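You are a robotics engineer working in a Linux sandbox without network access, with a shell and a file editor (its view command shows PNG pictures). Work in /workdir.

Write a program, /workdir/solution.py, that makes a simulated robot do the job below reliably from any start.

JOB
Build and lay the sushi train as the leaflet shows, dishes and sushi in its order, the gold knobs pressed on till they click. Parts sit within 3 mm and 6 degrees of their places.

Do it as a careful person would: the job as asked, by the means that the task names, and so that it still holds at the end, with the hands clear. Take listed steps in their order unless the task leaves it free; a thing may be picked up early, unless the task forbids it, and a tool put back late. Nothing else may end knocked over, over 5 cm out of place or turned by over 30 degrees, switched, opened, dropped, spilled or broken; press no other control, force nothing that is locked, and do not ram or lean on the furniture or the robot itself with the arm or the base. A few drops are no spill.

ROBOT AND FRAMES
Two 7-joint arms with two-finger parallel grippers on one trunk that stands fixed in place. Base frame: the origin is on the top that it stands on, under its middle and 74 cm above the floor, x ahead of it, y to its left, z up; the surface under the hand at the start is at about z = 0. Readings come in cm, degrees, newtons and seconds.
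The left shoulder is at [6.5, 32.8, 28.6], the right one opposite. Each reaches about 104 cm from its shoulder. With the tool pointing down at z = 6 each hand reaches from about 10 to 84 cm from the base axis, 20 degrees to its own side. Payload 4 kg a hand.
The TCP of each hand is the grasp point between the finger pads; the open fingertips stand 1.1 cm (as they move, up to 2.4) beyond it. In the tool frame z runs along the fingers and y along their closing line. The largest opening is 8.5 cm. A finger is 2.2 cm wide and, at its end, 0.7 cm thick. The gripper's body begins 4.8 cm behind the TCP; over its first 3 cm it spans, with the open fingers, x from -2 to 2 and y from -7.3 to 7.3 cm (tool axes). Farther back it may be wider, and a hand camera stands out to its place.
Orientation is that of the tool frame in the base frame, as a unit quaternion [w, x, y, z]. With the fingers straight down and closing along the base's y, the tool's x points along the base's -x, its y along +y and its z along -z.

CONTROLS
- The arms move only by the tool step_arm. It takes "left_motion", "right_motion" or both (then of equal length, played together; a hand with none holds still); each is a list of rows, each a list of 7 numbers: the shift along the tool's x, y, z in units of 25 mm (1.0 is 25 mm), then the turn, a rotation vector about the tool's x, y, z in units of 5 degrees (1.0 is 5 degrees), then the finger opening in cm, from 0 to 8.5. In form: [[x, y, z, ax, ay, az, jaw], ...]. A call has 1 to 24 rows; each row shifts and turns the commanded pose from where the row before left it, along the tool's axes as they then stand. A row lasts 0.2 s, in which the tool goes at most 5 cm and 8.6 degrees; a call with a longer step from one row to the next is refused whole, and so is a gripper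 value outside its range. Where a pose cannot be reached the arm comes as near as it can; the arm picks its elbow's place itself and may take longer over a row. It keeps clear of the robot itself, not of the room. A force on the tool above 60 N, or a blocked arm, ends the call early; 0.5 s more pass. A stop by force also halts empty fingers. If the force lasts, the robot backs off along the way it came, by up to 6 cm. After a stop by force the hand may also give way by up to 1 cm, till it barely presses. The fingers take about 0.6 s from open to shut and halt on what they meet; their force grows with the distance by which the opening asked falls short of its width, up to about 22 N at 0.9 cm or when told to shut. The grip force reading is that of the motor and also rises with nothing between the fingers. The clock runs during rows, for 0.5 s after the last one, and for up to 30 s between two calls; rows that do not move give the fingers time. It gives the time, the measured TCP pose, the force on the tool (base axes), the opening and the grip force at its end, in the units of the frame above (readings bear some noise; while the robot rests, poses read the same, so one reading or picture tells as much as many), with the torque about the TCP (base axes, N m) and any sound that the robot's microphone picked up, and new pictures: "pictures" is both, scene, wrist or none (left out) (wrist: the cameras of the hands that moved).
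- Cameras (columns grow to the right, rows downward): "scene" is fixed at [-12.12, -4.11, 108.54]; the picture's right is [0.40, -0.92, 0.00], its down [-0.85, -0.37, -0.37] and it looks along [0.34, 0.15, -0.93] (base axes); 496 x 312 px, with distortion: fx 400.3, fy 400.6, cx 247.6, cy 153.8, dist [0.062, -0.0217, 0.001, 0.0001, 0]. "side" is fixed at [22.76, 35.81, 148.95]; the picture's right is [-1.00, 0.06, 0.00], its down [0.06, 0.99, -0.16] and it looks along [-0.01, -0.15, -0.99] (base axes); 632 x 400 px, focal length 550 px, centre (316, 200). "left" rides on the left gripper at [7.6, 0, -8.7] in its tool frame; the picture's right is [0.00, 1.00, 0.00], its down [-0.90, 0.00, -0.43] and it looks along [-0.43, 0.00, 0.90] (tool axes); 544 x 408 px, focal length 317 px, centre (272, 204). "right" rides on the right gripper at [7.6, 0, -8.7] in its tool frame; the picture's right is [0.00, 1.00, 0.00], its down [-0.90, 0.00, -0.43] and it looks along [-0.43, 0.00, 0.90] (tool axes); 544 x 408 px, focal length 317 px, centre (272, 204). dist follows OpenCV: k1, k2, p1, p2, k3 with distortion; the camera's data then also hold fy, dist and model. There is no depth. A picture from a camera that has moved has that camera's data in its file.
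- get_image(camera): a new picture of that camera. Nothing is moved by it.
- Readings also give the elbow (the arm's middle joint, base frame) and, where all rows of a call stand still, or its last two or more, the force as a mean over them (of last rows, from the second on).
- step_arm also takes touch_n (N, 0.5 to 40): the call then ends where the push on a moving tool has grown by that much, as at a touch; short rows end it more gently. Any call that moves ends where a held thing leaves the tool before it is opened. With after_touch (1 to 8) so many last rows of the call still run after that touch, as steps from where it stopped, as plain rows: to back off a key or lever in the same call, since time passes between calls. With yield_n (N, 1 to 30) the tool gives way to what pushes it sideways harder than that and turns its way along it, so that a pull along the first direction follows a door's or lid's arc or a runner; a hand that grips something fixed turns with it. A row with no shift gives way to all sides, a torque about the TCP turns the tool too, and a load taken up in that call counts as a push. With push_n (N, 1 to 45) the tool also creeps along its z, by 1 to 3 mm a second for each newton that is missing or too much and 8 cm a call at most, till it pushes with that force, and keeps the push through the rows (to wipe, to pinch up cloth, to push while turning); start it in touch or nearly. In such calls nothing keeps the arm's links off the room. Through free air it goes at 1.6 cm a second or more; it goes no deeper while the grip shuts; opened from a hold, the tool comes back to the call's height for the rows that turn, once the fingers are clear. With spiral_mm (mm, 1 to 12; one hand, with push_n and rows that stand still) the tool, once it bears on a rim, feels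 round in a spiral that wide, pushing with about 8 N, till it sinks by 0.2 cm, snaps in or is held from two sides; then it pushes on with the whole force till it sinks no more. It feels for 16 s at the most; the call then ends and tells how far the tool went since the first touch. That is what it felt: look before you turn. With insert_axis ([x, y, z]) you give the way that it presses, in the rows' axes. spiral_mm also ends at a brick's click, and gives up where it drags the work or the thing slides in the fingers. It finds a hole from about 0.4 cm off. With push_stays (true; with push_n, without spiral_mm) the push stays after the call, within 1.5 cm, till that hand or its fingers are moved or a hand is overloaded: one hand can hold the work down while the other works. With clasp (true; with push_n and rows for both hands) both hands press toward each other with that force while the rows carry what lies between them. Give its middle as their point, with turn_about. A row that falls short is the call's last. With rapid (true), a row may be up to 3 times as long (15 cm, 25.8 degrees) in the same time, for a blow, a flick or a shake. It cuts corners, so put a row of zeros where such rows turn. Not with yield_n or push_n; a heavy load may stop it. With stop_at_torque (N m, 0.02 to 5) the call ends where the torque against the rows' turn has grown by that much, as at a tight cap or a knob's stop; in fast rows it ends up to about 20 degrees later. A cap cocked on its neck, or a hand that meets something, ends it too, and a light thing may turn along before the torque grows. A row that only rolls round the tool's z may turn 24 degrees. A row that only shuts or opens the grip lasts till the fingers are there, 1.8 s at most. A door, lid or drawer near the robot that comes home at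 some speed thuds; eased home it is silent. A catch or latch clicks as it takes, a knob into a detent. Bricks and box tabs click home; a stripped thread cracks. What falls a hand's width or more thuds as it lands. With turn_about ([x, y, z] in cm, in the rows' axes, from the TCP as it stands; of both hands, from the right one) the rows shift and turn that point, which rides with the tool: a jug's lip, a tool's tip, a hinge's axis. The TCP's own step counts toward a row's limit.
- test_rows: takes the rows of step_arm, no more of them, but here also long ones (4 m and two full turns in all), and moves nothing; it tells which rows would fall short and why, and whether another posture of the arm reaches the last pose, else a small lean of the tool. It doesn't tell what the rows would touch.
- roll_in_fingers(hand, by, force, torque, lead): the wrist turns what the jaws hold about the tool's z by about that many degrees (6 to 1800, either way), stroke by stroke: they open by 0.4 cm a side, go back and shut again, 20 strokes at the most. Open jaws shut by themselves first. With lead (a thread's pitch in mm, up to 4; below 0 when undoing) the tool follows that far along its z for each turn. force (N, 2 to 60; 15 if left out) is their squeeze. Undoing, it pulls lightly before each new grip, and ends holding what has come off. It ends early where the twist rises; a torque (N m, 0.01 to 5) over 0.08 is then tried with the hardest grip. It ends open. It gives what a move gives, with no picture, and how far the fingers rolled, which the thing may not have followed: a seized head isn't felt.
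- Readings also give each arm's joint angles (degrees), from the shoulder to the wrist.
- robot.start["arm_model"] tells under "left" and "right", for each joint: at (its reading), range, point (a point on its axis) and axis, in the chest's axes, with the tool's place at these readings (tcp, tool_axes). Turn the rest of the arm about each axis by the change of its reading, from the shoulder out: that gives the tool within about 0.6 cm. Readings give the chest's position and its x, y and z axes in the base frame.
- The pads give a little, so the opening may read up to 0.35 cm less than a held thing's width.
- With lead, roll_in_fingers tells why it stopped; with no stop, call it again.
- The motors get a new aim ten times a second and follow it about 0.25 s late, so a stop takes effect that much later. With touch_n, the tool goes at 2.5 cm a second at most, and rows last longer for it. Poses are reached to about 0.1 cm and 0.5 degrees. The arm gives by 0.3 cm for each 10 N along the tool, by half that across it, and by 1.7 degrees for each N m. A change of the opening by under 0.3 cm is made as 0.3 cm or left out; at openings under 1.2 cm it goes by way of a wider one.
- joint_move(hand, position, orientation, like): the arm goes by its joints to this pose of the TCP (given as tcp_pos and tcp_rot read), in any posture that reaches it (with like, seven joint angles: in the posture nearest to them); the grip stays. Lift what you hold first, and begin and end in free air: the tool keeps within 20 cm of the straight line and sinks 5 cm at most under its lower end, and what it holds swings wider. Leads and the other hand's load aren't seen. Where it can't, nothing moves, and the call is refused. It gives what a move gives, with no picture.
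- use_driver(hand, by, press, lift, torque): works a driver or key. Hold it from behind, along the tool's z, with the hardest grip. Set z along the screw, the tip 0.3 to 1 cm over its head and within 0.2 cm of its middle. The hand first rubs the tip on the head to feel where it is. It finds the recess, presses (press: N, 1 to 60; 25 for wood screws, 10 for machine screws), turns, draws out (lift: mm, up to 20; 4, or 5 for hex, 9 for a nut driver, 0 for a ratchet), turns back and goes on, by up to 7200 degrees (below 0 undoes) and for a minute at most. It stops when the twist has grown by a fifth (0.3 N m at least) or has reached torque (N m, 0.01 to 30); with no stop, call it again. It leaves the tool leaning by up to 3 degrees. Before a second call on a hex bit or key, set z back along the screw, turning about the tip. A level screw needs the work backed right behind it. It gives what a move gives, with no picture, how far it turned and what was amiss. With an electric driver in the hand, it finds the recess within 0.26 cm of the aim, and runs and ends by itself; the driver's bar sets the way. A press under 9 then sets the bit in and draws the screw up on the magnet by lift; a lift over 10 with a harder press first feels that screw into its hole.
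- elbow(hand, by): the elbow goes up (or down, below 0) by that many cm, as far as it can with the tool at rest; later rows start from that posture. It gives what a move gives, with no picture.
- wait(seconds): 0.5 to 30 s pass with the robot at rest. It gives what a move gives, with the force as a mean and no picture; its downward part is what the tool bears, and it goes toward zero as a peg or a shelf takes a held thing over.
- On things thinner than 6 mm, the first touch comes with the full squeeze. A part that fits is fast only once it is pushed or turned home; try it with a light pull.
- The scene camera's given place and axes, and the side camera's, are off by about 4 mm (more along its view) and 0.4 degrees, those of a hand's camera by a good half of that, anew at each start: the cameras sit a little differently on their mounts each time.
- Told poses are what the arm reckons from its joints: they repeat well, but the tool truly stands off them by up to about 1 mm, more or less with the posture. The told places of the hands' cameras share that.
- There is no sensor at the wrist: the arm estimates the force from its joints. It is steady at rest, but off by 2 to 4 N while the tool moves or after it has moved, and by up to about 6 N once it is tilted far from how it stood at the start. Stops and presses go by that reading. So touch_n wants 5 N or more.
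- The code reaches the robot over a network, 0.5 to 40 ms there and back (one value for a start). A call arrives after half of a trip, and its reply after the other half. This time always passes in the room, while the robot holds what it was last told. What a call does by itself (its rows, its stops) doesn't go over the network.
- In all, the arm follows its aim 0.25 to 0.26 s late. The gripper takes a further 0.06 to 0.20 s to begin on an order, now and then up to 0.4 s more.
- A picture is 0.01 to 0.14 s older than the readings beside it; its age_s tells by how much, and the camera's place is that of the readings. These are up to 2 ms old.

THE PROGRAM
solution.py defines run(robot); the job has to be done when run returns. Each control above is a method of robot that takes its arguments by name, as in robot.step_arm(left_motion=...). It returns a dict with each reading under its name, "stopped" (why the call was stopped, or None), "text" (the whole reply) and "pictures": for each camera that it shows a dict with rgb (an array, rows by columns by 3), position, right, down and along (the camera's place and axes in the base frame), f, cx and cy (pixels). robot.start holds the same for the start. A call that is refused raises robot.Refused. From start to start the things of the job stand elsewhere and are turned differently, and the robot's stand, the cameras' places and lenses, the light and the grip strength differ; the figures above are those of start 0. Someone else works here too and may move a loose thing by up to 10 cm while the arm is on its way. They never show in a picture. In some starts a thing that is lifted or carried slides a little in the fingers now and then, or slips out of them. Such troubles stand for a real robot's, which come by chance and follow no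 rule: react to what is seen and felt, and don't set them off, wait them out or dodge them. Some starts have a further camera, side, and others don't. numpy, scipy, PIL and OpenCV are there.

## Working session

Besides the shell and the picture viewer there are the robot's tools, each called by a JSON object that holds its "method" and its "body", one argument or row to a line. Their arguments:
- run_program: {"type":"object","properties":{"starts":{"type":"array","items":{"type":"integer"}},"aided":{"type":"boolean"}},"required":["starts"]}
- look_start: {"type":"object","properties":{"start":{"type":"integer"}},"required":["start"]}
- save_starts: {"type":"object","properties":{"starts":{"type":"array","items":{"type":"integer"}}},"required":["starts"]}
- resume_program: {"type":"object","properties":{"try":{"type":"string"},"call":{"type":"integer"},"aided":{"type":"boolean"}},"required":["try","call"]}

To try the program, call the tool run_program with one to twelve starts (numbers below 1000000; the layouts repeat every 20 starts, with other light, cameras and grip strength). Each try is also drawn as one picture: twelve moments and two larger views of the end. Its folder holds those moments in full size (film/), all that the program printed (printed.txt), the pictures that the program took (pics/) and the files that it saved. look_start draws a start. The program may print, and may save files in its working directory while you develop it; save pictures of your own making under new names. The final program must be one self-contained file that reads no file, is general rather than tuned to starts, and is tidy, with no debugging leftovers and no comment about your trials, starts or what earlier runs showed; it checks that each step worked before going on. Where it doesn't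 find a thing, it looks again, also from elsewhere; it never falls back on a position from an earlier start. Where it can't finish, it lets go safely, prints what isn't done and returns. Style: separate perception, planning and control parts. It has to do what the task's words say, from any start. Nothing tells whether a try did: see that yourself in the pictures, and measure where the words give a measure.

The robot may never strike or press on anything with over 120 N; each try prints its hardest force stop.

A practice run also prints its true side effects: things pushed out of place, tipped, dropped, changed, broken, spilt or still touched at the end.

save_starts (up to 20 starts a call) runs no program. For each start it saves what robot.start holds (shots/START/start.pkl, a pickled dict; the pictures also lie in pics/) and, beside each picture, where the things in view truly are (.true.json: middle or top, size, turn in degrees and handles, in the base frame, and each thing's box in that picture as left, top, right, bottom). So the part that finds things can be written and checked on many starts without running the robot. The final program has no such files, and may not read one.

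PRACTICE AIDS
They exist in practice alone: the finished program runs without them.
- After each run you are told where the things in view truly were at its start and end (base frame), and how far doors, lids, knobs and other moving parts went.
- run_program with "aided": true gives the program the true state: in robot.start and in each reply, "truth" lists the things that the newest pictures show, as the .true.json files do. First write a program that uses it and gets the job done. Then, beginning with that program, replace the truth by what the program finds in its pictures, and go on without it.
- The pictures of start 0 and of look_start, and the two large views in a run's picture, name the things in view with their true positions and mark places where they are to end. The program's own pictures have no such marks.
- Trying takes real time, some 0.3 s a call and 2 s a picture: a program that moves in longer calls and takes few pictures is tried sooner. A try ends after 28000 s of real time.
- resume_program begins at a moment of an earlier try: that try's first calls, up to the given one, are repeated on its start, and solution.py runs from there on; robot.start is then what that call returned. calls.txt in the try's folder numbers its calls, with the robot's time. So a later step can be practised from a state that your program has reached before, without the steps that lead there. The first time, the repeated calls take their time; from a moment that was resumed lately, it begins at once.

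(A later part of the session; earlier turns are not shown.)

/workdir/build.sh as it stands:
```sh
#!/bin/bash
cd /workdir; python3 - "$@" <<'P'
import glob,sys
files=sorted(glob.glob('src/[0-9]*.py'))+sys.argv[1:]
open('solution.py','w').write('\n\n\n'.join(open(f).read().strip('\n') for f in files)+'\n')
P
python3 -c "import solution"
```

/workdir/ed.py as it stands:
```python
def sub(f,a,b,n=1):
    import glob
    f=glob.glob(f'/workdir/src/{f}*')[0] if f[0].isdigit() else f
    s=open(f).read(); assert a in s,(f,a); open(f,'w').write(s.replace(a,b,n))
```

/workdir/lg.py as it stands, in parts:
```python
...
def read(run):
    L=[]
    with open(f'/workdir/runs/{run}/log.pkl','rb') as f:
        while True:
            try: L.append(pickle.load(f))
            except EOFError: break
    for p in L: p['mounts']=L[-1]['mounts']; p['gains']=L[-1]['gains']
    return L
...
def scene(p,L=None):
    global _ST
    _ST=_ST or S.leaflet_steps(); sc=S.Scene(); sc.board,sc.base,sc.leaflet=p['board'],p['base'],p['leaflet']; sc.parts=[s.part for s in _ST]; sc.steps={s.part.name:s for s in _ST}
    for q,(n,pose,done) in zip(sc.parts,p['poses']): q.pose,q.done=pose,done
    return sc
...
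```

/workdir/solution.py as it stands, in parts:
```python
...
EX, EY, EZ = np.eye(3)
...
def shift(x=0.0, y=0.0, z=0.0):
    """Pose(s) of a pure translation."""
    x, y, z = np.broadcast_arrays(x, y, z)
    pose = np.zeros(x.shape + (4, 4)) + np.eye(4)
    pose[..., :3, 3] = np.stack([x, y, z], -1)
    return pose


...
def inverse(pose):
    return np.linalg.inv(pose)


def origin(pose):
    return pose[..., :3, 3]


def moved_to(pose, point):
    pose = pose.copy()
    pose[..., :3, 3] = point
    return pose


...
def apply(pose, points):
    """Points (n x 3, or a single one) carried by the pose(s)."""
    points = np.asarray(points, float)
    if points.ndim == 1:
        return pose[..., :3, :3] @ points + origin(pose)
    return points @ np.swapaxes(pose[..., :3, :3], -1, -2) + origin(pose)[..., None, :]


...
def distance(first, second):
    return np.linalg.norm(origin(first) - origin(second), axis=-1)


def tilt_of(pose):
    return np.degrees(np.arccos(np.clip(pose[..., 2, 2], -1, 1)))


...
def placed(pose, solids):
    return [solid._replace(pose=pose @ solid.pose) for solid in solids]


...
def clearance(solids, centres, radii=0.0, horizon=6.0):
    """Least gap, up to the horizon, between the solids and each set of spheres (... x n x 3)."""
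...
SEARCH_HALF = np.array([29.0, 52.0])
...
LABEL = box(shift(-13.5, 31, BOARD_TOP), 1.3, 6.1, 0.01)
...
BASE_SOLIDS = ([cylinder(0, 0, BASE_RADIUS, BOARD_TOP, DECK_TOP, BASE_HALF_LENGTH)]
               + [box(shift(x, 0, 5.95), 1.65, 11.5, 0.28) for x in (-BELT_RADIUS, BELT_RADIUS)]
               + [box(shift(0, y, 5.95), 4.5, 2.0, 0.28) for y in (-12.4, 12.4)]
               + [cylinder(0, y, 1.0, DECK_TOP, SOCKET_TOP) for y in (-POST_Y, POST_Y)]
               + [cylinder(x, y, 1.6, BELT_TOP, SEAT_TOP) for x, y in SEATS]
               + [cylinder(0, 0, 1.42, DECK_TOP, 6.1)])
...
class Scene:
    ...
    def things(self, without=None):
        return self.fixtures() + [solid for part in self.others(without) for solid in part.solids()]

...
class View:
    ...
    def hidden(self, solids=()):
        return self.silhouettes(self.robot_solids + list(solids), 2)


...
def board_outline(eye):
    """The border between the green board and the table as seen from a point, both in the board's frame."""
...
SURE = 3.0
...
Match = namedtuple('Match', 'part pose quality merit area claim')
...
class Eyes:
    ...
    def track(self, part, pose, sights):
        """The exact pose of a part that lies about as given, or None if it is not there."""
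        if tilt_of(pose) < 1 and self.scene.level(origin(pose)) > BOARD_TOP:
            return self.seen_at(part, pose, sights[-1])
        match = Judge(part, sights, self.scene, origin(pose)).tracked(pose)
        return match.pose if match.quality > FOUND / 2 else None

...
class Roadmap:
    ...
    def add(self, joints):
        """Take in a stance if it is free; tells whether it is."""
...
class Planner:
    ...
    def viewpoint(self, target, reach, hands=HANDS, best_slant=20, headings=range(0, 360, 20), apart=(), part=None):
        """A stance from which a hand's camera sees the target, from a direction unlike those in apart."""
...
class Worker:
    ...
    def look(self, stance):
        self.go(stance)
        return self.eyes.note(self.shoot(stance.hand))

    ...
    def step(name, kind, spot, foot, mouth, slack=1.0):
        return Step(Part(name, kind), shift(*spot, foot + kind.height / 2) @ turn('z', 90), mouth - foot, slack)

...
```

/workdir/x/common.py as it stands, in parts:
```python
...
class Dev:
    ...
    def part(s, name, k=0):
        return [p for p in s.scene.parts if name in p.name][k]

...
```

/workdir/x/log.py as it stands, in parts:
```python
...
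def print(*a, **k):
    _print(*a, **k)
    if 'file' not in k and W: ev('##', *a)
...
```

View /workdir/v/m.png

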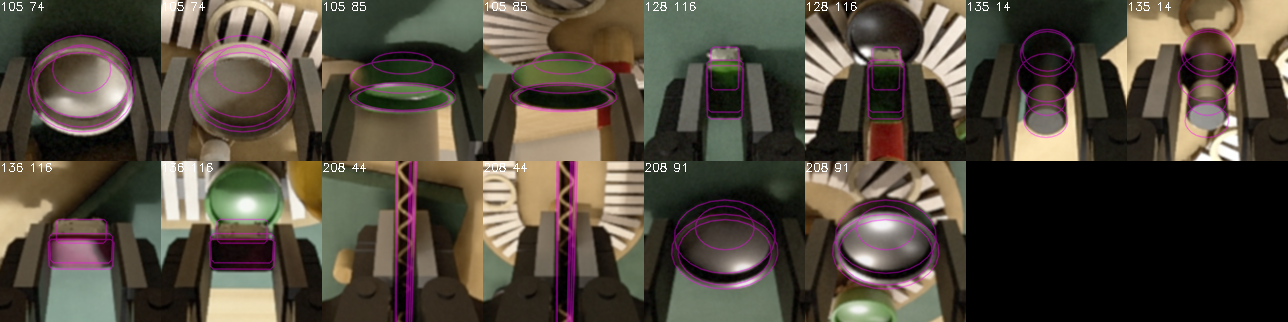

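```bash
cd /workdir; cat src/00_head.py src/10_geometry.py src/20_robot_model.py src/30_site_model.py
```

```text
"""Build and lay the sushi train as its leaflet shows.

Lengths are in cm and angles in degrees; a pose is a 4 x 4 matrix in the robot's base frame.
The parts of this file: geometry, models, perception, planning, control and the job itself.
"""
from collections import namedtuple
from functools import cached_property, lru_cache
from itertools import combinations, cycle, product

import cv2
import numpy as np
from scipy.optimize import milp
from scipy.spatial.transform import Rotation


class Setback(Exception):
    """A step did not work out; it may be tried again after a new look."""


class Barred(Setback):
    """An arm cannot get into a posture; another one may do."""


class NoWay(Setback):
    """Nothing can be planned with things standing as they do."""
# ======================================================================================
# Geometry
# ======================================================================================

EX, EY, EZ = np.eye(3)


def unit(vector):
    vector = np.asarray(vector, float)
    return vector / np.maximum(np.linalg.norm(vector, axis=-1, keepdims=True), 1e-12)


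def shift(x=0.0, y=0.0, z=0.0):
    """Pose(s) of a pure translation."""
    x, y, z = np.broadcast_arrays(x, y, z)
    pose = np.zeros(x.shape + (4, 4)) + np.eye(4)
    pose[..., :3, 3] = np.stack([x, y, z], -1)
    return pose


def spin(vector):
    """Pose(s) of a pure rotation by a rotation vector."""
    vector = np.asarray(vector, float)
    pose = np.zeros(vector.shape[:-1] + (4, 4)) + np.eye(4)
    matrices = Rotation.from_rotvec(np.radians(vector.reshape(-1, 3))).as_matrix()
    pose[..., :3, :3] = matrices.reshape(vector.shape[:-1] + (3, 3))
    return pose


def turn(axis, angle):
    """Pose(s) of a rotation about the x, y or z axis."""
    angle = np.radians(angle)
    i, j = {'x': (1, 2), 'y': (2, 0), 'z': (0, 1)}[axis]
    pose = np.zeros(np.shape(angle) + (4, 4)) + np.eye(4)
    pose[..., i, i] = pose[..., j, j] = np.cos(angle)
    pose[..., j, i], pose[..., i, j] = np.sin(angle), -np.sin(angle)
    return pose


def inverse(pose):
    return np.linalg.inv(pose)


def origin(pose):
    return pose[..., :3, 3]


def moved_to(pose, point):
    pose = pose.copy()
    pose[..., :3, 3] = point
    return pose


def raised(pose, height):
    return shift(z=height) @ pose


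def apply(pose, points):
    """Points (n x 3, or a single one) carried by the pose(s)."""
    points = np.asarray(points, float)
    if points.ndim == 1:
        return pose[..., :3, :3] @ points + origin(pose)
    return points @ np.swapaxes(pose[..., :3, :3], -1, -2) + origin(pose)[..., None, :]


def rotation_between(start, end):
    """Rotation vector, in the axes of start, that turns start into end."""
    return np.degrees(Rotation.from_matrix(start[:3, :3].T @ end[:3, :3]).as_rotvec())


def distance(first, second):
    return np.linalg.norm(origin(first) - origin(second), axis=-1)


def tilt_of(pose):
    return np.degrees(np.arccos(np.clip(pose[..., 2, 2], -1, 1)))


def heading_of(vector):
    return np.degrees(np.arctan2(vector[..., 1], vector[..., 0]))


def wrap(angle, period=360.0):
    return (angle + period / 2) % period - period / 2


def circle(radius, height, count=32, centre=(0.0, 0.0)):
    angles = np.arange(count) * 2 * np.pi / count
    return np.stack([centre[0] + radius * np.cos(angles), centre[1] + radius * np.sin(angles),
                     np.full(count, float(height))], 1)


Solid = namedtuple('Solid', 'pose half radius')
Solid.__doc__ = """A box with these half sizes, grown by a radius in its x-y plane."""


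def box(pose, half_x, half_y, half_z):
    return Solid(pose, np.array([half_x, half_y, half_z], float), 0.0)


def cylinder(x, y, radius, bottom, top, half_y=0.0):
    """An upright cylinder, or with half_y an oval prism."""
    return Solid(shift(x, y, (bottom + top) / 2), np.array([0, half_y, (top - bottom) / 2]), radius)


def placed(pose, solids):
    return [solid._replace(pose=pose @ solid.pose) for solid in solids]


def solid_corners(solid):
    """Points whose convex hull is the solid."""
    corners = np.unique(np.array(list(product((-1, 1), repeat=3))) * solid.half, axis=0)
    if solid.radius:
        corners = (corners[:, None] + circle(solid.radius, 0, 24)).reshape(-1, 3)
    return apply(solid.pose, corners)


def ray_entries(solid, eye, rays):
    """At which multiple of each ray from the eye the solid begins; infinite where the ray misses it."""
    normals = np.vstack([circle(1, 0, 24 if solid.radius else 4), EZ, -EZ])
    offsets = np.abs(normals) @ solid.half + solid.radius * (normals[:, 2] == 0)
    normals = normals @ solid.pose[:3, :3].T
    slopes = np.tensordot(normals.astype(np.float32), rays, (1, -1)) + 1e-9
    ranges = (offsets - normals @ (eye - origin(solid.pose))).astype(np.float32)[:, None, None] / slopes
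    entries, exits = np.where(slopes < 0, ranges, 0).max(0), np.where(slopes > 0, ranges, np.inf).min(0)
    return np.where(entries < exits, entries, np.inf)


def solid_distance(solid, points):
    """Signed distance of points from the solid."""
    local = np.abs((points - origin(solid.pose)) @ solid.pose[:3, :3]) - solid.half
    x, y, z = local[..., 0], local[..., 1], local[..., 2]
    side = np.hypot(np.maximum(x, 0), np.maximum(y, 0)) + np.minimum(np.maximum(x, y), 0) - solid.radius
    return np.hypot(np.maximum(side, 0), np.maximum(z, 0)) + np.minimum(np.maximum(side, z), 0)


def clearance(solids, centres, radii=0.0, horizon=6.0):
    """Least gap, up to the horizon, between the solids and each set of spheres (... x n x 3)."""
    gap = np.full(centres.shape[:-2], horizon)
    flat = centres.reshape(-1, 3)
    low, high = flat.min(0), flat.max(0)
    reach = np.max(radii) + horizon
    for solid in solids:
        extent = np.abs(solid.pose[:3, :3]) @ (solid.half + [solid.radius, solid.radius, 0]) + reach
        if (origin(solid.pose) - extent < high).all() and (origin(solid.pose) + extent > low).all():
            gap = np.minimum(gap, (solid_distance(solid, centres) - radii).min(-1))
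    return gap
# ======================================================================================
# Models: the robot
# ======================================================================================

HANDS = ('left', 'right')
SIDE = {'left': 1, 'right': -1}
UPPER_ARM, FOREARM, WRIST_TO_TCP, LIMB_RADIUS = 42.08, 31.43, 30.95, 5.0
JOINT_LOW = np.array([-170, -120, -170, 12, -168, -112, -167])
JOINT_HIGH = np.array([170, 120, 170, 142.5, 168, 112, 167])
DOWN = turn('y', 180)
OPEN = 8.5
PAD_HALF_WIDTH, PAD_LENGTH, PAD_THICKNESS, PAD_CORNER = 1.09, 3.73, 0.65, 0.48
CAMERA_MOUNT = shift(7.56, 0, -8.65) @ turn('y', -25.5) @ turn('z', 90)
TRUNK = [cylinder(0, 0, 6.0, 0, 11), box(shift(-2.5, 0, 10), 10.5, 3.4, 2.5),
         box(shift(-13, 0, 60) @ turn('y', -15), 3.5, 3.5, 52)]
MOUNTS = [cylinder(6, 33, 6.0, 0, 33), cylinder(6, -33, 6.0, 0, 33)]


def other(hand):
    return HANDS[1 - HANDS.index(hand)]


def shoulder(hand):
    return np.array([6.0, 33.0 * SIDE[hand], 28.59])


def fingertip(opening):
    """How far the fingertips stand beyond the TCP."""
    return np.sqrt(5.75 ** 2 - (opening / 2 - 0.55) ** 2) - 3.3


@lru_cache(maxsize=None)
def finger_spheres(opening):
    """Rows of x, y, z and radius that cover the fingers and their links, in the tool frame."""
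    tip, inner = fingertip(opening), opening / 2
    rows = [(x, inner + y, tip, 0.0) for x in (-1.1, 0, 1.1) for y in (0, 0.7)]
    rows += [(x, inner + 0.35, tip - z, 0.36) for x in (-0.75, 0, 0.75) for z in (0.37, 1.0, 1.7, 2.4, 3.2)]
    rows += [(0, inner + 0.7, tip - z, 0.65) for z in (1.7, 2.6, 3.5)]
    rows += [(x, inner + y, tip - z, 0.8) for x in (-1.15, 0, 1.15) for y, z in ((0.8, 4.45), (2.5, 5.1))]
    knuckle = np.array([5.5 + 0.085 * opening, -6.35 - 0.28 * opening])
    rows += [(x, y, z, 1.1) for x in (-0.9, 0.9) for y, z in (knuckle, (knuckle + [inner + 2.5, tip - 5.1]) / 2)]
    rows += [(x, (inner + 2.6) / 2, (tip - 12.2) / 2, 0.7) for x in (-1.3, 0, 1.3)]
    rows = np.array(rows)
    return np.vstack([rows, rows * [1, -1, 1, 1]])


def finger_solids(opening):
    """Boxes round the pads and the links behind them, as far as the hand's camera sees those."""
    tip, inner = fingertip(opening), opening / 2
    return [box(shift(0, s * (inner + y), tip - z), *half) for s in (-1, 1) for y, z, half in (
        (0.35, 1.87, (1.1, 0.36, 1.87)), (0.9, 2.6, (0.75, 0.4, 1.5)), (2.0, 5.3, (1.9, 2.3, 1.6)))]


HAND_BODY = np.array(
    [(x, y, -8.3, 2.0) for x in (-1.3, 1.3) for y in (-2.3, 0, 2.3)]
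    + [(0, 0, -11.5, 4.0)] + [(0, 0, z, 4.7) for z in (-16, -20, -24, -28, -31)]
    + [(8.1 + x, y, -9.8 + x * 0.48, 1.55) for x in (-0.9, 0.9) for y in (-1, 1)]
    + [(5.8, 0, -12.2, 1.6)] + [(6, y, -18, 2.6) for y in (-2.3, 0, 2.3)]
    + [(-4.3, y, z, 1.3) for y in (-0.85, 0.85) for z in (-9.3, -10.9)])


def hand_spheres(opening):
    return np.vstack([finger_spheres(round(float(opening), 1)), HAND_BODY])


def forward_kinematics(hand, joints):
    """Elbow, wrist and tool pose for joint angles (... x 7)."""
    q = np.moveaxis(np.asarray(joints, float), -1, 0)
    s = SIDE[hand]
    elbow = shift(*shoulder(hand)) @ turn('z', -s * q[0]) @ turn('y', q[1]) @ shift(z=UPPER_ARM)
    wrist = elbow @ turn('z', s * q[2]) @ turn('y', q[3]) @ shift(z=FOREARM)
    tool = wrist @ turn('z', s * q[4]) @ turn('y', q[5]) @ turn('z', s * q[6] + 180) @ shift(z=WRIST_TO_TCP)
    return origin(elbow), origin(wrist), tool


def zyz_angles(rotation, sign):
    middle = sign * np.arccos(np.clip(rotation[..., 2, 2], -1, 1))
    first = np.arctan2(sign * rotation[..., 1, 2], sign * rotation[..., 0, 2])
    last = np.arctan2(sign * rotation[..., 2, 1], -sign * rotation[..., 2, 0])
    return np.degrees([first, middle, last])


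def inverse_kinematics(hand, tool, swivel):
    """Joint angles for tool pose(s), the elbow swung from its highest place by swivel; NaN if out of reach."""
    s = SIDE[hand]
    span = apply(tool, [0, 0, -WRIST_TO_TCP]) - shoulder(hand)
    length = np.linalg.norm(span, axis=-1, keepdims=True)
    cosine = (length[..., 0] ** 2 - UPPER_ARM ** 2 - FOREARM ** 2) / (2 * UPPER_ARM * FOREARM)
    bend = np.degrees(np.arccos(np.clip(cosine, -0.999, 0.999)))
    line = span / length
    up = unit(EZ - line[..., 2:] * line)
    along = np.clip((length ** 2 + UPPER_ARM ** 2 - FOREARM ** 2) / (2 * length), -UPPER_ARM + 1, UPPER_ARM - 1e-3)
    angle = np.radians(swivel + 0.01)[..., None]
    elbow = along * line + np.sqrt(UPPER_ARM ** 2 - along ** 2) * (
        np.cos(angle) * up + np.sin(angle) * np.cross(line, up))
    z_axis = unit(elbow)
    y_axis = unit(np.cross(z_axis, span - elbow))
    upper = np.stack([np.cross(y_axis, z_axis), y_axis, z_axis], -1)
    a = zyz_angles(upper, np.where(upper[..., 2, 0] <= 0, 1, -1))
    lower = upper @ turn('y', bend)[..., :3, :3]
    b = zyz_angles(np.swapaxes(lower, -1, -2) @ (tool @ turn('z', 180))[..., :3, :3], 1)
    joints = np.stack(np.broadcast_arrays(-s * a[0], a[1], s * a[2], bend, s * b[0], b[1], s * b[2]), -1)
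    joints[((joints < JOINT_LOW) | (joints > JOINT_HIGH)).any(-1)] = np.nan
    return joints


def limb_centres(hand, elbow, wrist):
    """Centres of spheres that cover the upper arm and the forearm."""
    steps = np.array([0.25, 0.45, 0.65, 0.85, 1.0])[:, None]
    elbow, wrist = elbow[..., None, :], wrist[..., None, :]
    return np.concatenate([shoulder(hand) + steps * (elbow - shoulder(hand)),
                           elbow + steps[:-1] * (wrist - elbow)], -2)


def folding_gap(hand, elbow, tool):
    """The gap between a hand and its own upper arm and mount."""
    spheres = hand_spheres(OPEN)
    spheres = spheres[spheres[:, 3] > 1]
    centres, upper = apply(tool, spheres[:, :3]), (elbow - shoulder(hand))[..., None, :]
    offsets = centres - shoulder(hand)
    along = np.clip((offsets * upper).sum(-1, keepdims=True) / UPPER_ARM ** 2, 0, 1)
    gaps = np.linalg.norm(offsets - along * upper, axis=-1) - LIMB_RADIUS - spheres[:, 3]
    return np.minimum(gaps.min(-1), clearance(MOUNTS, centres, spheres[:, 3], 8.0))


def rod(start, end, radius):
    """A cylinder that holds the capsule between two points."""
    axis = unit(end - start)
    across = unit(np.cross(axis, EX if abs(axis[0]) < 0.9 else EY))
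    pose = shift(*(start + end) / 2)
    pose[:3, :3] = np.stack([across, np.cross(axis, across), axis], 1)
    return Solid(pose, np.array([0, 0, np.linalg.norm(end - start) / 2 + radius]), radius)


def arm_solids(hand, joints):
    """Solids round an arm and its hand, the upper arm first."""
    elbow, wrist, tool = forward_kinematics(hand, joints)
    return [rod(shoulder(hand), elbow, 5.5), rod(elbow, wrist, 5.5), rod(wrist, apply(tool, [0, 0, -12]), 5.0),
            box(tool @ shift(0, 0, -4), 2.2, 7.3, 6.5), box(tool @ shift(6, 0, -14), 4.6, 4.5, 6.5)]
# ======================================================================================
# Models: the work place (in the frame of the green board) and the belt base (in its own)
# ======================================================================================

BOARD_HALF, BOARD_TOP = np.array([15.0, 39.0]), 1.7
SEARCH_HALF = np.array([29.0, 52.0])
BASE_RADIUS, BASE_HALF_LENGTH = 7.4, 7.5
DECK_TOP, BELT_TOP, SEAT_TOP, SOCKET_TOP = 5.7, 6.22, 6.5, 7.5
BELT_RADIUS, POST_Y = 5.2, 7.8
SLATS, SLAT_PHASE = 62, 0.005
HOLDERS = ((3.0, 28.3), (3.0, 34.5))
PEGS = ((-3.6, 28.3), (-3.6, 34.5), (10.5, 19.8), (10.5, 35.3))
SEATS = ((0.0, 12.7), (-5.2, 6.0), (-5.2, 0.0), (-5.2, -6.0), (0.0, -12.7))
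LEAFLET_SIZE, LEAFLET_SLOPE = (29.7, 42.0), 60.0

TABLE = box(shift(0, 0, -5), 100, 150, 5)
BOARD = box(shift(0, 0, BOARD_TOP / 2), *BOARD_HALF, BOARD_TOP / 2)
LABEL = box(shift(-13.5, 31, BOARD_TOP), 1.3, 6.1, 0.01)
WALLS = [box(shift(0, -79, 50), 100, 10, 100), box(shift(52, 0, 50), 10, 150, 100),
         box(shift(36, 0, 109.5), 30, 150, 50)]
BOARD_FITTINGS = ([cylinder(x, y, 1.05, BOARD_TOP, 3.6) for x, y in HOLDERS]
                  + [cylinder(x, y, 0.45, BOARD_TOP, 3.1) for x, y in PEGS]
                  + [box(shift(0, y, 2.7), 2.5, 0.55, 1) for y in (-15.5, 15.5)]
                  + [box(shift(x, 0, 2.7), 0.55, 2.5, 1) for x in (-8, 8)])
BASE_SOLIDS = ([cylinder(0, 0, BASE_RADIUS, BOARD_TOP, DECK_TOP, BASE_HALF_LENGTH)]
               + [box(shift(x, 0, 5.95), 1.65, 11.5, 0.28) for x in (-BELT_RADIUS, BELT_RADIUS)]
               + [box(shift(0, y, 5.95), 4.5, 2.0, 0.28) for y in (-12.4, 12.4)]
               + [cylinder(0, y, 1.0, DECK_TOP, SOCKET_TOP) for y in (-POST_Y, POST_Y)]
               + [cylinder(x, y, 1.6, BELT_TOP, SEAT_TOP) for x, y in SEATS]
               + [cylinder(0, 0, 1.42, DECK_TOP, 6.1)])


def leaflet_solid(foot):
    """The leaflet and its stand, from the pose of the middle of its lower edge."""
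    height, width = LEAFLET_SIZE
    return box(foot @ turn('y', -LEAFLET_SLOPE) @ shift(height / 2, 0, -5), height / 2, width / 2, 5)
```

```bash
cd /workdir; cat src/35_part_model.py src/40_views.py; awk 'length>120{print FILENAME":"FNR": "length}' src/*.py
```

```text
# ======================================================================================
# Models: the parts. A part's frame lies at its middle, z up, x along its length.
# ======================================================================================

Skin = namedtuple('Skin', 'points facets surfaces weights')
Skin.__doc__ = """Points on a part's hull; of each the outward area vector, the number of its surface and its weight."""
Grip = namedtuple('Grip', 'frame width azimuths depths')
Grip.__doc__ = """A point between the pads, the turns about its z at which the pads may close along its y,
and how far it may lie behind the fingertips."""
Kind = namedtuple('Kind', 'name height lofts solids grips squeeze period flips rests marks')
Kind.__doc__ = """squeeze: by how much the jaws are asked to fall short of its width (0: it is soft); period: the turn
about z that leaves it the same (0: any); flips: either end may be up; rests: the ways in which it can lie;
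marks: the place, paint and size of spots by which it is noticed."""

ROUND = circle(1, 0, 24)[:, :2]
OBLONG = np.array([(1, -0.8), (1, 0.8), (0.9, 1), (-0.9, 1), (-1, 0.8), (-1, -0.8), (-0.9, -1), (0.9, -1)])
ALL_ROUND = tuple(range(0, 360, 15))
EMPHASIS = {'cap white': 3, 'cap rice white': 1.7, 'ink card': 2, 'black ink card': 1.5}
UPRIGHT, ON_SIDE, ON_END, UPSIDE_DOWN = (0, 0, 0), (90, 0, 0), (0, 90, 0), (180, 0, 0)


def loft(section, rows, place=shift()):
    """Rings of a section, from rows of size (or two half sizes), height and the paint up to that ring."""
    rings = [apply(place, np.c_[section * size, np.full(len(section), height)]) for size, height, _ in rows]
    return tuple((lower, upper, row[2]) for lower, upper, row in zip(rings, rings[1:], rows[1:]))


def upright_solid(radius, height):
    return [cylinder(0, 0, radius, -height / 2, height / 2)]


def tube_loft(outer, inner, half, paint, bore, place=shift()):
    return loft(ROUND, [(0, -half, None), (inner, -half, bore), (outer, -half, paint), (outer, half, paint),
                        (inner, half, paint), (0, half, bore)], place)


def sign_lofts():
    """Both tubes, and the panel as patches: its edges and on either face the card, the word and the fish."""
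    def patch(place, left, right, low, high, paint):
        return (*(apply(place, [(left, 0, z), (right, 0, z)]) for z in (low, high)), paint)
    lofts = [band for x in (-POST_Y, POST_Y) for band in tube_loft(0.8, 0.57, 2.3, 'card table', 'ink card', shift(x))]
    for half_turn in (0, 180):
        face = turn('z', half_turn) @ shift(0, -0.25)
        lofts += [patch(face, -7, 7, low, high, 'card') for low, high in ((-2.3, -1), (1, 2.3))]
        lofts += [patch(face, left, right, -1, 1, paint) for left, right, paint in (
            (-7, -6.1, 'card'), (-6.1, 2.1, 'black ink card'), (2.1, 3.2, 'card'), (3.2, 5.2, 'red'),
            (5.2, 6.35, 'red card'), (6.35, 7, 'card'))]
        lofts.append(patch(turn('x', half_turn + 90) @ shift(0, -2.3), -7, 7, -0.25, 0.25, 'ink card'))
    return tuple(lofts)


def dish_kind(paint):
    rows = [(0, -0.65, None), (1.08, -0.65, paint), (1.79, -0.1, paint), (1.8, 0.63, paint), (1.58, 0.63, paint),
            (0, 0.63, paint)]
    return Kind('dish', 1.3, loft(ROUND, rows), upright_solid(1.8, 1.3),
                [Grip(shift(z=0.25), 3.57, ALL_ROUND, (0.5, 0.25, 0.9))], 0.6, 0, False, (UPRIGHT, UPSIDE_DOWN),
                [((0, 0, 0), paint, 1.8)])


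def nigiri_kind(paint):
    rows = [(0, -0.8, None), ((0.98, 0.54), -0.8, 'rice'), ((1.13, 0.63), 0.4, 'rice'), ((1.14, 0.63), 0.78, paint),
            (0, 0.78, paint)]
    return Kind('nigiri', 1.6, loft(OBLONG, rows), [box(shift(), 1.15, 0.65, 0.8)],
                [Grip(shift(z=0.5), 1.26, (0, 180), (0.35, 0.15)), Grip(shift(z=0.5), 2.29, (90, 270), (0.35, 0.15))],
                0.32, 180, False, (UPRIGHT, ON_SIDE, ON_END, UPSIDE_DOWN),
                [((0, 0, 0.5), paint, 0.7), ((0, 0, -0.2), 'rice', 0.8)])


FLASK = Kind('flask', 3.6,
             loft(ROUND, [(0, -1.8, None), (0.93, -1.8, 'soy'), (0.99, -1.55, 'soy'), (0.99, -0.15, 'soy'),
                          (0.6, 0.92, 'soy'), (0.62, 1.8, 'cap rice white'), (0, 1.8, 'cap white')]),
             upright_solid(1.0, 3.6), [Grip(shift(z=-0.4), 1.97, ALL_ROUND, (0.6, 0.3))],
             0.6, 0, False, (UPRIGHT, ON_SIDE, (101, 0, 0)),
             [((0, 0, 1.4), 'cap', 0.7), ((0, 0, -0.5), 'soy', 1.0)])
POST = Kind('post', 10.8,
            loft(ROUND, [(0, -5.4, None), (0.5, -5.4, 'ink'), (0.5, -2.8, 'ink'), (0.5, 5.25, 'wood'),
                         (0.38, 5.4, 'wood'), (0, 5.4, 'wood')]),
            upright_solid(0.5, 10.8), [Grip(shift(z=2.0), 1.0, ALL_ROUND, (1.6, 0.8, 0.3))],
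            1.0, 0, False, (UPRIGHT, ON_END), [((0, 0, 5), 'wood', 0.7), ((0, 0, -3.5), 'ink', 0.6)])
SLEEVE = Kind('sleeve', 3.0, tube_loft(0.89, 0.56, 1.5, 'red', 'red ink'), upright_solid(0.9, 3.0),
              [Grip(shift(z=0.7), 1.77, ALL_ROUND, (0.6, 0.3))], 0.6, 0, True, (UPRIGHT, ON_SIDE),
              [((0, 0, 0), 'red', 1.4)])
SIGN = Kind('sign', 4.6, sign_lofts(),
            [box(shift(), 7.0, 0.3, 2.3)] + [cylinder(x, 0, 0.8, -2.3, 2.3) for x in (-POST_Y, POST_Y)],
            [Grip(shift(z=0.7), 0.49, (0, 180), (1.4,))], 0.49, 180, False, (UPRIGHT, ON_SIDE),
            [((POST_Y, 0, 2.3), 'ink', 0.7), ((-4.2, 0, 0), 'red', 1.0), ((4, 0, 2.3), 'card', 0.5)])
KNOB = Kind('knob', 2.2,
            loft(ROUND, [(0, -1.1, None), (0.52, -1.1, 'gold ink'), (0.72, -1.1, 'gold'), (1.0, -0.52, 'gold'),
                         (1.0, 0.1, 'gold'), (0.84, 0.65, 'gold'), (0.55, 0.98, 'gold'), (0, 1.1, 'gold')]),
            upright_solid(1.0, 2.2), [Grip(shift(z=-0.15), 1.99, ALL_ROUND, (0.6, 0.3))],
            1.0, 0, False, (UPRIGHT, ON_SIDE), [((0, 0, 0), 'gold', 1.4)])
ROLL = Kind('roll', 1.5,
            loft(ROUND, [(0, -0.75, None), (0.86, -0.75, 'nori'), (0.86, 0.77, 'nori'), (0.79, 0.77, 'nori rice'),
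                         (0.26, 0.77, 'rice'), (0, 0.77, 'rice cucumber')]),
            upright_solid(0.9, 1.5), [Grip(shift(z=0.4), 1.7, ALL_ROUND, (0.35, 0.15))],
            0, 0, False, (UPRIGHT, ON_SIDE, UPSIDE_DOWN), [((0, 0, 0.7), 'rice', 1.0), ((0, 0, 0), 'nori', 0.9)])


def skin_of(kind, surfaces, spacing):
    """Points spread evenly over a part, about that far apart; on a large part they are sparser."""
    bands = []
    for lower, upper, paint in kind.lofts:
        if len(lower) > 2:
            lower, upper = np.vstack([lower, lower[:1]]), np.vstack([upper, upper[:1]])
        facets = np.cross(upper[1:] - lower[:-1], upper[:-1] - lower[1:]) / 2
        bands.append((lower, upper, paint, np.linalg.norm(facets, axis=1)))
    total, pieces = sum(areas.sum() for *_, areas in bands), []
    for lower, upper, paint, areas in bands:
        number = max(int(areas.sum() / spacing ** 2 * min(1, 80 / total)), 5)
        steps = np.arange(number) + 0.5
        around = np.interp(steps / number * areas.sum(), np.r_[0, areas.cumsum()], np.arange(len(areas) + 1))
        k, part, rise = around.astype(int), (around % 1)[:, None], (steps * 0.618034 % 1)[:, None]
        left, right = (lower[k + n] + rise * (upper[k + n] - lower[k + n]) for n in (0, 1))
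        upward = (1 - part) * (upper[k] - lower[k]) + part * (upper[k + 1] - lower[k + 1])
        facets = np.cross(right - left, upward)
        facets *= areas.sum() / np.linalg.norm(facets, axis=1).sum()
        pieces.append((left + part * (right - left), facets, np.full(number, surfaces.index(paint))))
    points, facets, numbers = map(np.concatenate, zip(*pieces))
    weights = np.float32([EMPHASIS.get(paint, 1) for paint in surfaces])
    return Skin(np.float32(points), np.float32(facets), np.int32(numbers), weights[numbers])


class Part:
    """One part of the kit and what is known about it."""

    def __init__(self, name, kind, pose=None):
        self.name, self.kind, self.pose = name, kind, pose
        self.inspected = self.dragged = self.done = False
        self.quality, self.ruled_out = 0.0, []
        self.is_food, self.regrips = kind.name in ('nigiri', 'roll'), 0
        self.surfaces = sorted({paints for *_, paints in kind.lofts})
        self.paints = ' '.join(sorted(set(' '.join(self.surfaces).split())))
        self.rough, self.fine = (skin_of(kind, self.surfaces, spacing) for spacing in (0.3, 0.1))
        rings = [ring[::1 + len(ring) // 24] for *rings, _ in kind.lofts for ring in rings]
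        rods = [np.linspace(low, high, int(np.linalg.norm(high - low) * 1.5) + 2) for lower, upper, _ in kind.lofts
                for low, high in (lower[:2], *zip(lower[::6], upper[::6])) if np.linalg.norm(high - low) > 2]
        self.hull = np.unique(np.vstack(rings + rods).round(2), axis=0)
        self.radius = np.linalg.norm(self.hull, axis=1).max()

    def solids(self):
        return [] if self.pose is None else placed(self.pose, self.kind.solids)


class Scene:
    """Where things are believed to be."""

    def __init__(self):
        self.board = self.base = self.leaflet = None
        self.parts = []

    def room(self):
        return placed(self.board, WALLS) + [leaflet_solid(self.leaflet)]

    def ground(self):
        return placed(self.board, [TABLE, BOARD])

    def fixtures(self):
        return placed(self.board, BOARD_FITTINGS) + placed(self.base, BASE_SOLIDS)

    def others(self, without=None):
        return [part for part in self.parts if part is not without and part.pose is not None]

    def things(self, without=None):
        return self.fixtures() + [solid for part in self.others(without) for solid in part.solids()]

    def level(self, points, margin=0.0):
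        """The height of what a part would rest on at these points; margin shrinks the board and the base."""
        on_board = (np.abs((points - origin(self.board)) @ self.board[:3, :2]) < BOARD_HALF - margin).all(-1)
        local = np.abs((points - origin(self.base)) @ self.base[:3, :2])
        radius = np.hypot(local[..., 0], np.maximum(local[..., 1] - BASE_HALF_LENGTH, 0))
        return np.select([np.abs(radius - BELT_RADIUS) < 1.6 - margin, radius < BASE_RADIUS - margin, on_board],
                         [BELT_TOP, DECK_TOP, BOARD_TOP], 0.0)

    def near_step(self, part, pose):
        """Whether a part in this pose could be leaning on the edge of something."""
        points = apply(pose, part.hull)
        return np.ptp(self.level((points[:, None] + circle(0.5, 0, 4)).reshape(-1, 3))) > 0
# ======================================================================================
# Perception: pictures, and outlines fitted to their edges
# ======================================================================================

Outline = namedtuple('Outline', 'points tangents normals mixes')
Outline.__doc__ = """Points on edges; along each normal this mix of a view's layers falls."""

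BRIGHTER, BLUER, GREENER, PALER = np.diag([1, 1, -0.2, 0.2])
WHOLE = np.s_[0:9999, 0:9999]


def sample(image, pixels):
    """Values of an image at pixel coordinates (... x 2)."""
    flat = (pixels.reshape(-1, 2) - 0.5).astype(np.float32)
    grid = np.resize(flat, (len(flat) // 1024 + 1, 1024, 2))
    values = cv2.remap(image, grid, None, cv2.INTER_LINEAR, borderMode=cv2.BORDER_CONSTANT)
    return values.reshape(-1, *image.shape[2:])[:len(flat)].reshape(pixels.shape[:-1] + image.shape[2:])


def tones_of(image):
    """Each pixel's log brightness, and its log red and log blue over its green."""
    red, green, blue = np.moveaxis(np.log(image + np.float32(0.03)), -1, 0)
    return np.stack([(red + green + blue) / 3, red - green, blue - green], -1)


def told_camera(picture):
    axes = np.stack([picture['right'], picture['down'], picture['along']], 1)
    return shift(*picture['position']) @ spin(Rotation.from_matrix(axes).as_rotvec(degrees=True))


class View:
    """A picture, the pose of its camera and the pieces of the robot that may be in the way."""

    def __init__(self, picture, camera, robot_solids=()):
        self.camera, self.robot_solids = camera, list(robot_solids)
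        self.focal, self.centre = picture['f'], np.array([picture['cx'], picture['cy']])
        self.image = cv2.GaussianBlur(picture['rgb'].astype(np.float32) / 255, (0, 0), 0.7)
        self.size = np.array(self.image.shape[1::-1])

    @cached_property
    def layers(self):
        """Brightness, blue, and the two colour tones."""
        return np.dstack([self.image.mean(-1), self.image[..., 2], tones_of(self.image)[..., 1:]])

    def depth_of(self, points):
        return (points - origin(self.camera)) @ self.camera[:3, 2]

    def project(self, points):
        local = (points - origin(self.camera)) @ self.camera[:3, :3]
        return self.centre + self.focal * local[..., :2] / np.maximum(local[..., 2:], 0.5)

    def shows(self, point):
        return (np.abs(self.project(point) - self.size / 2) < self.size / 2 - 10).all()

    def rays(self, pixels):
        slopes = (pixels - self.centre) / self.focal
        return np.concatenate([slopes, np.ones_like(slopes[..., :1])], -1) @ self.camera[:3, :3].T

    def on_level(self, pixels, height):
        """The points at a height that the pixels show."""
        rays = self.rays(pixels)
        return origin(self.camera) + rays * ((height - self.camera[2, 3]) / np.minimum(rays[..., 2], -0.02))[..., None]

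    def window(self, points, within=WHOLE):
        """The rows and columns that hold the points, or None if they are out of sight."""
        pixels = self.project(points)
        low = np.maximum(pixels.min(0), [within[1].start, within[0].start]).astype(int)
        high = np.min([pixels.max(0) + 1, [within[1].stop, within[0].stop], self.size], axis=0).astype(int)
        if (low < high).all() and self.depth_of(points).max() > 0.5:
            return np.s_[low[1]:high[1], low[0]:high[0]]
        return None

    def depths(self, solids, within=WHOLE):
        """For each pixel, how far along the camera's axis the nearest of the solids is."""
        depths = np.full(self.image.shape[:2], np.inf, np.float32)
        for solid in solids:
            window = self.window(solid_corners(solid), within)
            if window:
                rays = np.float32(self.rays(np.dstack(np.mgrid[window][::-1]) + 0.5))
                depths[window] = np.minimum(depths[window], ray_entries(solid, origin(self.camera), rays))
        return depths[within]

    def silhouettes(self, solids, margin=0):
        return grown(np.isfinite(self.depths(solids)), margin)

    def hidden(self, solids=()):
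        return self.silhouettes(self.robot_solids + list(solids), 2)


def grown(mask, margin):
    return cv2.dilate(mask.astype(np.uint8), np.ones((2 * margin + 1,) * 2, np.uint8)) > 0


def joined(outlines):
    return Outline(*map(np.concatenate, zip(*outlines)))


def line_outline(start, end, count, normal, mix):
    points = np.linspace(start, end, count)
    return Outline(points, *(np.tile(row, (count, 1)) for row in (unit(points[-1] - points[0]), normal, mix)))


def ring_outline(radius, height, mix, centre=(0, 0), count=24):
    normals = circle(1, 0, count)
    return Outline(circle(radius, height, count, centre), np.cross(EZ, normals), normals, np.tile(mix, (count, 1)))


def find_edges(view, outline, pose, reach, hidden):
    """For each outline point in plain sight: its index, the pixel of its edge and the edge's normal."""
    points = apply(pose, outline.points)
    pixels = view.project(points)
    along = unit(view.project(points + 0.01 * outline.tangents @ pose[:3, :3].T) - pixels)
    across = along[:, ::-1] * [1, -1]
    outward = view.project(points + 0.01 * outline.normals @ pose[:3, :3].T) - pixels
    across *= np.sign((outward * across).sum(1))[:, None]
    steps = np.arange(-reach - 0.5, reach + 0.6, 0.25)
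    probes = pixels[:, None] + steps[:, None] * across[:, None]
    values = (sample(view.layers, probes) * outline.mixes[:, None]).sum(-1)
    falls = (values[:, :-2] - values[:, 2:]) * 2
    peak = falls[:, 1:-1].argmax(1) + 1
    before, top, after = (falls[np.arange(len(peak)), peak + k] for k in (-1, 0, 1))
    offsets = steps[peak + 1] + 0.125 * np.clip((before - after) / (before - 2 * top + after - 1e-9), -1, 1)
    plain = sample((~hidden).astype(np.float32), probes).min(1) > 0.99
    index = np.flatnonzero(plain & (top > 0.008) & (top >= before) & (top >= after))
    return index, (pixels + offsets[:, None] * across)[index], across[index]


def nudge(change):
    return shift(*np.moveaxis(change[..., :3], -1, 0)) @ spin(change[..., 3:])


def fit_outline(sights, pose, spread, reaches):
    """The pose that lays outlines on the edges of views, and how many of their points then lie on an edge.

    sights: triples of a view, an outline and a mask of hidden pixels; spread: how far the pose may be
    off in its own three shifts and three turns; reaches: how many pixels each round searches.
    """
    change, spread = np.zeros(6), np.maximum(spread, 1e-4)
    for reach in reaches:
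        edges = [find_edges(view, outline, pose @ nudge(change), reach, hidden) for view, outline, hidden in sights]
        for _ in range(3):
            trials = pose @ nudge(change + np.eye(7, 6, -1) * 1e-3)
            misses = np.hstack([((view.project(apply(trials, outline.points[index])) - pixels) * across).sum(-1)
                                for (view, outline, _), (index, pixels, across) in zip(sights, edges)])
            slopes = (misses[1:] - misses[0]) * 1e3
            weighted = slopes / (1 + (misses[0] / (reach / 4)) ** 2) / 0.4 ** 2
            change -= np.linalg.solve(weighted @ slopes.T + np.diag(spread ** -2.0),
                                      weighted @ misses[0] + change / spread ** 2)
    return pose @ nudge(change), int((np.abs(misses[0]) < 0.7).sum())


def pad_outline(opening):
    """The edges of the dark pads as the hand's own camera sees them, in the tool frame."""
    tip, inner, x = fingertip(opening) + 0.04, opening / 2 + 0.01, PAD_HALF_WIDTH
    slope = np.arctan2(CAMERA_MOUNT[0, 3] - x, tip - CAMERA_MOUNT[2, 3])
    nose = np.array([x, 0, tip]) + PAD_CORNER * np.array([np.cos(slope) - 1, 0, np.sin(slope) - 1])
    lines = []
    for s in (-1, 1):
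        y, back = s * inner, s * (inner + PAD_THICKNESS)
        lines += [(nose + [0, y + 0.2 * s, 0], nose + [0, y + 0.5 * s, 0], 4, EZ),
                  ((-0.6, y, tip), (0.6, y, tip), 7, -s * EY),
                  ((-x, y, tip - 0.6), (-x, y, tip - 3.3), 12, -s * EY),
                  ((x, back, tip - 0.4), (x, back, tip - 0.8), 3, s * EY),
                  ((x, y + 0.22 * s, tip - PAD_LENGTH), (x, y + 0.5 * s, tip - PAD_LENGTH), 4, EZ)]
    return joined(line_outline(*line, -BRIGHTER) for line in lines)


def calibrate_camera(pictures, opening):
    """A camera's pose on its hand, from how the pads appear in some of its pictures."""
    views, back = [View(picture, np.eye(4)) for picture in pictures], inverse(CAMERA_MOUNT)
    points, tangents, normals, mixes = pad_outline(opening)
    outline = Outline(apply(back, points), tangents @ back[:3, :3].T, normals @ back[:3, :3].T, mixes)
    pose, count = fit_outline([(view, outline, view.hidden()) for view in views], np.eye(4),
                              np.array([0.2, 0.2, 0.3, 0.2, 0.2, 0.2]) / len(views) ** 0.5, (14, 10, 6, 4, 3, 2, 2))
    if count < 0.35 * len(points) * len(views):
        raise Setback('the fingers are not seen where they should be')
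    return CAMERA_MOUNT @ inverse(pose)


@lru_cache(maxsize=None)
def belt_outline():
    """The edges of the white slats, as far as no seat lies on them, and of the sockets, in the base's frame."""
    straight, half_turn = 2 * BASE_HALF_LENGTH, np.pi * BELT_RADIUS
    lines = [ring_outline(0.52, SOCKET_TOP, -BRIGHTER, (0, y)) for y in (-POST_Y, POST_Y)]
    for end, run in product((0, 180), SLAT_PHASE + np.arange(SLATS // 2) * 2 * (straight + half_turn) / SLATS):
        bend = 180 * max(run - straight, 0) / half_turn
        slat = (turn('z', end) @ shift(0, min(run, straight) - BASE_HALF_LENGTH, BELT_TOP)
                @ turn('z', -bend) @ shift(-BELT_RADIUS))
        middle, way, side = origin(slat), slat[:3, 0], slat[:3, 1]
        for s in (-1, 1):
            flank, tip, span = middle + 0.33 * s * side, middle + 1.61 * s * way, 0.7 if bend else 1.3
            lines += [line_outline(flank - 1.3 * way, flank + span * way, 7, s * side, BRIGHTER),
                      line_outline(tip - 0.15 * side, tip + 0.15 * side, 3, s * way, BLUER)]
    outline = joined(lines)
    free = np.linalg.norm(outline.points[:, None, :2] - SEATS, axis=-1).min(1) > 1.85
    return Outline(*(field[free] for field in outline))


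def board_outline(eye):
    """The border between the green board and the table as seen from a point, both in the board's frame."""
    lines = []
    for normal in circle(1, 0, 4).round():
        along, half = np.cross(EZ, normal), np.r_[BOARD_HALF, 0]
        middle, reach = normal * half, along * (half - 0.5)
        middle[2] = BOARD_TOP if (eye - middle) @ normal < 0 else 0
        lines.append(line_outline(middle - reach, middle + reach, int(2 * np.abs(reach).sum()), normal, GREENER))
    return joined(lines)


def leaflet_outline():
    """The leaflet's lower edge and the lower ends of its sides, from the middle of that edge."""
    half, slope = LEAFLET_SIZE[1] / 2, turn('y', -LEAFLET_SLOPE)[:3, 0]
    return joined([line_outline(-half * EY, half * EY, 42, -EX, PALER)]
                  + [line_outline(s * half * EY, s * half * EY + 5 * slope, 12, s * EY, PALER) for s in (-1, 1)])


def contrast(view, outline, poses, gap):
    """For each pose, the sum of how clearly the picture falls across the outline, from a gap inside to one outside."""
    plain = (~view.hidden()).astype(np.float32)
    inside, outside = (view.project(apply(poses, outline.points + s * gap * outline.normals)) for s in (-1, 1))
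    falls = ((sample(view.layers, inside) - sample(view.layers, outside)) * outline.mixes).sum(-1)
    return (np.clip(falls / 0.06, -1, 1) * (sample(plain, inside) * sample(plain, outside) > 0.99)).sum(-1)


def spread_over(pose, xs, ys, headings):
    x, y, heading = np.array(list(product(xs, ys, headings))).T
    return pose @ shift(x, y) @ turn('z', heading)


def find_board(view):
    """The board's rough pose from an overview of the table, or None."""
    pose = shift(35, 0)
    for step, count in ((2.0, 12), (0.5, 4)):
        steps = step * np.arange(-count, count + 1)
        poses = spread_over(pose, steps[np.abs(steps) < 17], steps, 2 * steps[np.abs(steps) < 11])
        outline = board_outline(apply(inverse(pose), origin(view.camera)))
        scores = contrast(view, Outline(*(field[::2] for field in outline)), poses, 0.5 + step / 2)
        pose = poses[scores.argmax()]
    return pose if scores.max() > 25 else None


def fit_board(views, board):
    sights = [(view, board_outline(apply(inverse(board), origin(view.camera))), view.hidden(placed(board, BASE_SOLIDS[:1])))
              for view in views]
    return fit_outline(sights, board, [1.5, 1.5, 0, 0, 0, 2], (16, 12, 8, 4, 3, 2))[0]


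def fit_base(view, base, solids=()):
    """The belt base's pose as one view shows it, or None if too little of it is seen."""
    sights = [(view, belt_outline(), view.hidden(solids))]
    pose, count = fit_outline(sights, base, [0.3, 0.3, 0.06, 0.13, 0.13, 0.5], (4, 3, 2, 2))
    return shift(*apply(pose, BELT_TOP * EZ)[:2]) @ turn('z', heading_of(pose[:3, 0])) if count > 80 else None


def find_leaflet(views, board):
    """The pose of the middle of the leaflet's lower edge, which runs along the far side of the board."""
    poses = spread_over(board, np.arange(16, 24, 0.4), np.arange(-16, 17), np.arange(-8, 9))
    scores = sum(contrast(view, leaflet_outline(), poses, 0.4) for view in views)
    return poses[scores.argmax()] if scores.max() > 20 else board @ shift(BOARD_HALF[0] + 2.4)
src/40_views.py:243: 124
src/50_finding.py:66: 125
src/50_finding.py:186: 121
src/50_finding.py:194: 121
src/50_finding.py:195: 124
src/60_planning.py:130: 123
src/60_planning.py:344: 121
src/75_skills.py:134: 124
src/75_skills.py:147: 136
src/75_skills.py:395: 121
```

```bash
cd /workdir; export OMP_NUM_THREADS=1 OPENBLAS_NUM_THREADS=1
python3 - <<'E'
from ed import sub
sub('40',"""    sights = [(view, board_outline(apply(inverse(board), origin(view.camera))), view.hidden(placed(board, BASE_SOLIDS[:1])))
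              for view in views]
""","""    base = placed(board, BASE_SOLIDS[:1])
    sights = [(view, board_outline(apply(inverse(board), origin(view.camera))), view.hidden(base)) for view in views]
""")
sub('50',"""        return Match(self.part, pose, score / (area + 120), score - oddness * area, area, plain_score - oddness * plain_area)
""","""        return Match(self.part, pose, quality=score / (area + 120), merit=score - oddness * area, area=area,
                     claim=plain_score - oddness * plain_area)
""")
sub('50',"""    frame, half, count = (scene.board, SEARCH_HALF, 8) if near is None else (moved_to(shift(), near), part.radius + 3, 3)
""","""    frame, half, count = (scene.board, SEARCH_HALF, 8) if near is None else (shift(*near), part.radius + 3, 3)
""")
sub('50',"""            rows, columns = np.nonzero((values == cv2.dilate(values, np.ones((width + 8,) * 2))) & (values > 0.1 * SURE))
            spots += [(value, sight.view, pixel) for pixel, value in zip(np.c_[columns, rows] + 0.5, values[rows, columns])]
""","""            peaks = (values == cv2.dilate(values, np.ones((width + 8,) * 2))) & (values > 0.1 * SURE)
            pixels = np.argwhere(peaks)[:, ::-1] + 0.5
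            spots += [(value, sight.view, pixel) for pixel, value in zip(pixels, values[peaks])]
""")
sub('60','''"""Whether the swing between two nodes keeps its distance; it may be as tight as a move's end, but not for long."""''','''"""Whether the swing between two nodes keeps its distance; for a moment it may be as tight as a move's end."""''')
sub('60',"""        room = clearance(self.scene.things(part) + placed(self.scene.board, [LABEL]), points[:, None] + EZ / 2, 0.0, 9.0)
""","""        solids = self.scene.things(part) + placed(self.scene.board, [LABEL])
        room = clearance(solids, points[:, None] + EZ / 2, 0.0, 9.0)
""")
sub('75',"""            sights.append(self.look(self.planner.viewpoint(centre, reach, (first.hand,), 35, apart=[seen_from], part=part)))
""","""            second = self.planner.viewpoint(centre, reach, (first.hand,), 35, apart=[seen_from], part=part)
            sights.append(self.look(second))
""")
sub('75',"""        pose = None if part.pose is None else self.eyes.track(part, planned, self.eyes.sights[-3:] if tilt_of(planned) > 1 else [sight])
""","""        sights = self.eyes.sights[-3:] if tilt_of(planned) > 1 else [sight]
        pose = None if part.pose is None else self.eyes.track(part, planned, sights)
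""")
sub('75',"""            for sight, self.scene.base in sorted(sights, key=lambda pair: distance(pair[0].view.camera, step.part.pose)):
""","""            sights.sort(key=lambda pair: distance(pair[0].view.camera, step.part.pose))
            for sight, self.scene.base in sights:
""")
E
./build.sh; awk 'length>120{print FILENAME":"FNR": "length}' src/*.py; wc solution.py
python3 - <<'E'
import ast,collections,re
src=open('/workdir/solution.py').read(); t=ast.parse(src)
words=collections.Counter(re.findall(r'[A-Za-z_]\w*',src))
names=set()
for n in ast.walk(t):
    if isinstance(n,(ast.FunctionDef,ast.ClassDef)): names.add(n.name)
    if isinstance(n,ast.Name) and isinstance(n.ctx,ast.Store): names.add(n.id)
    if isinstance(n,ast.Attribute) and isinstance(n.ctx,ast.Store): names.add(n.attr)
    if isinstance(n,ast.alias): names.add(n.name)
print([n for n in names if words[n]<2])
for f in ast.walk(t):
    if isinstance(f,ast.FunctionDef):
        loads={n.id for n in ast.walk(f) if isinstance(n,ast.Name) and isinstance(n.ctx,ast.Load)}
        st={n.id for n in ast.walk(f) if isinstance(n,ast.Name) and isinstance(n.ctx,ast.Store)}|{a.arg for a in f.args.args}
        if st-loads-{'_','self'}: print(f.name,st-loads-{'_'})
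E
```

```text
  2463  15191 126282 solution.py
['numpy']
```

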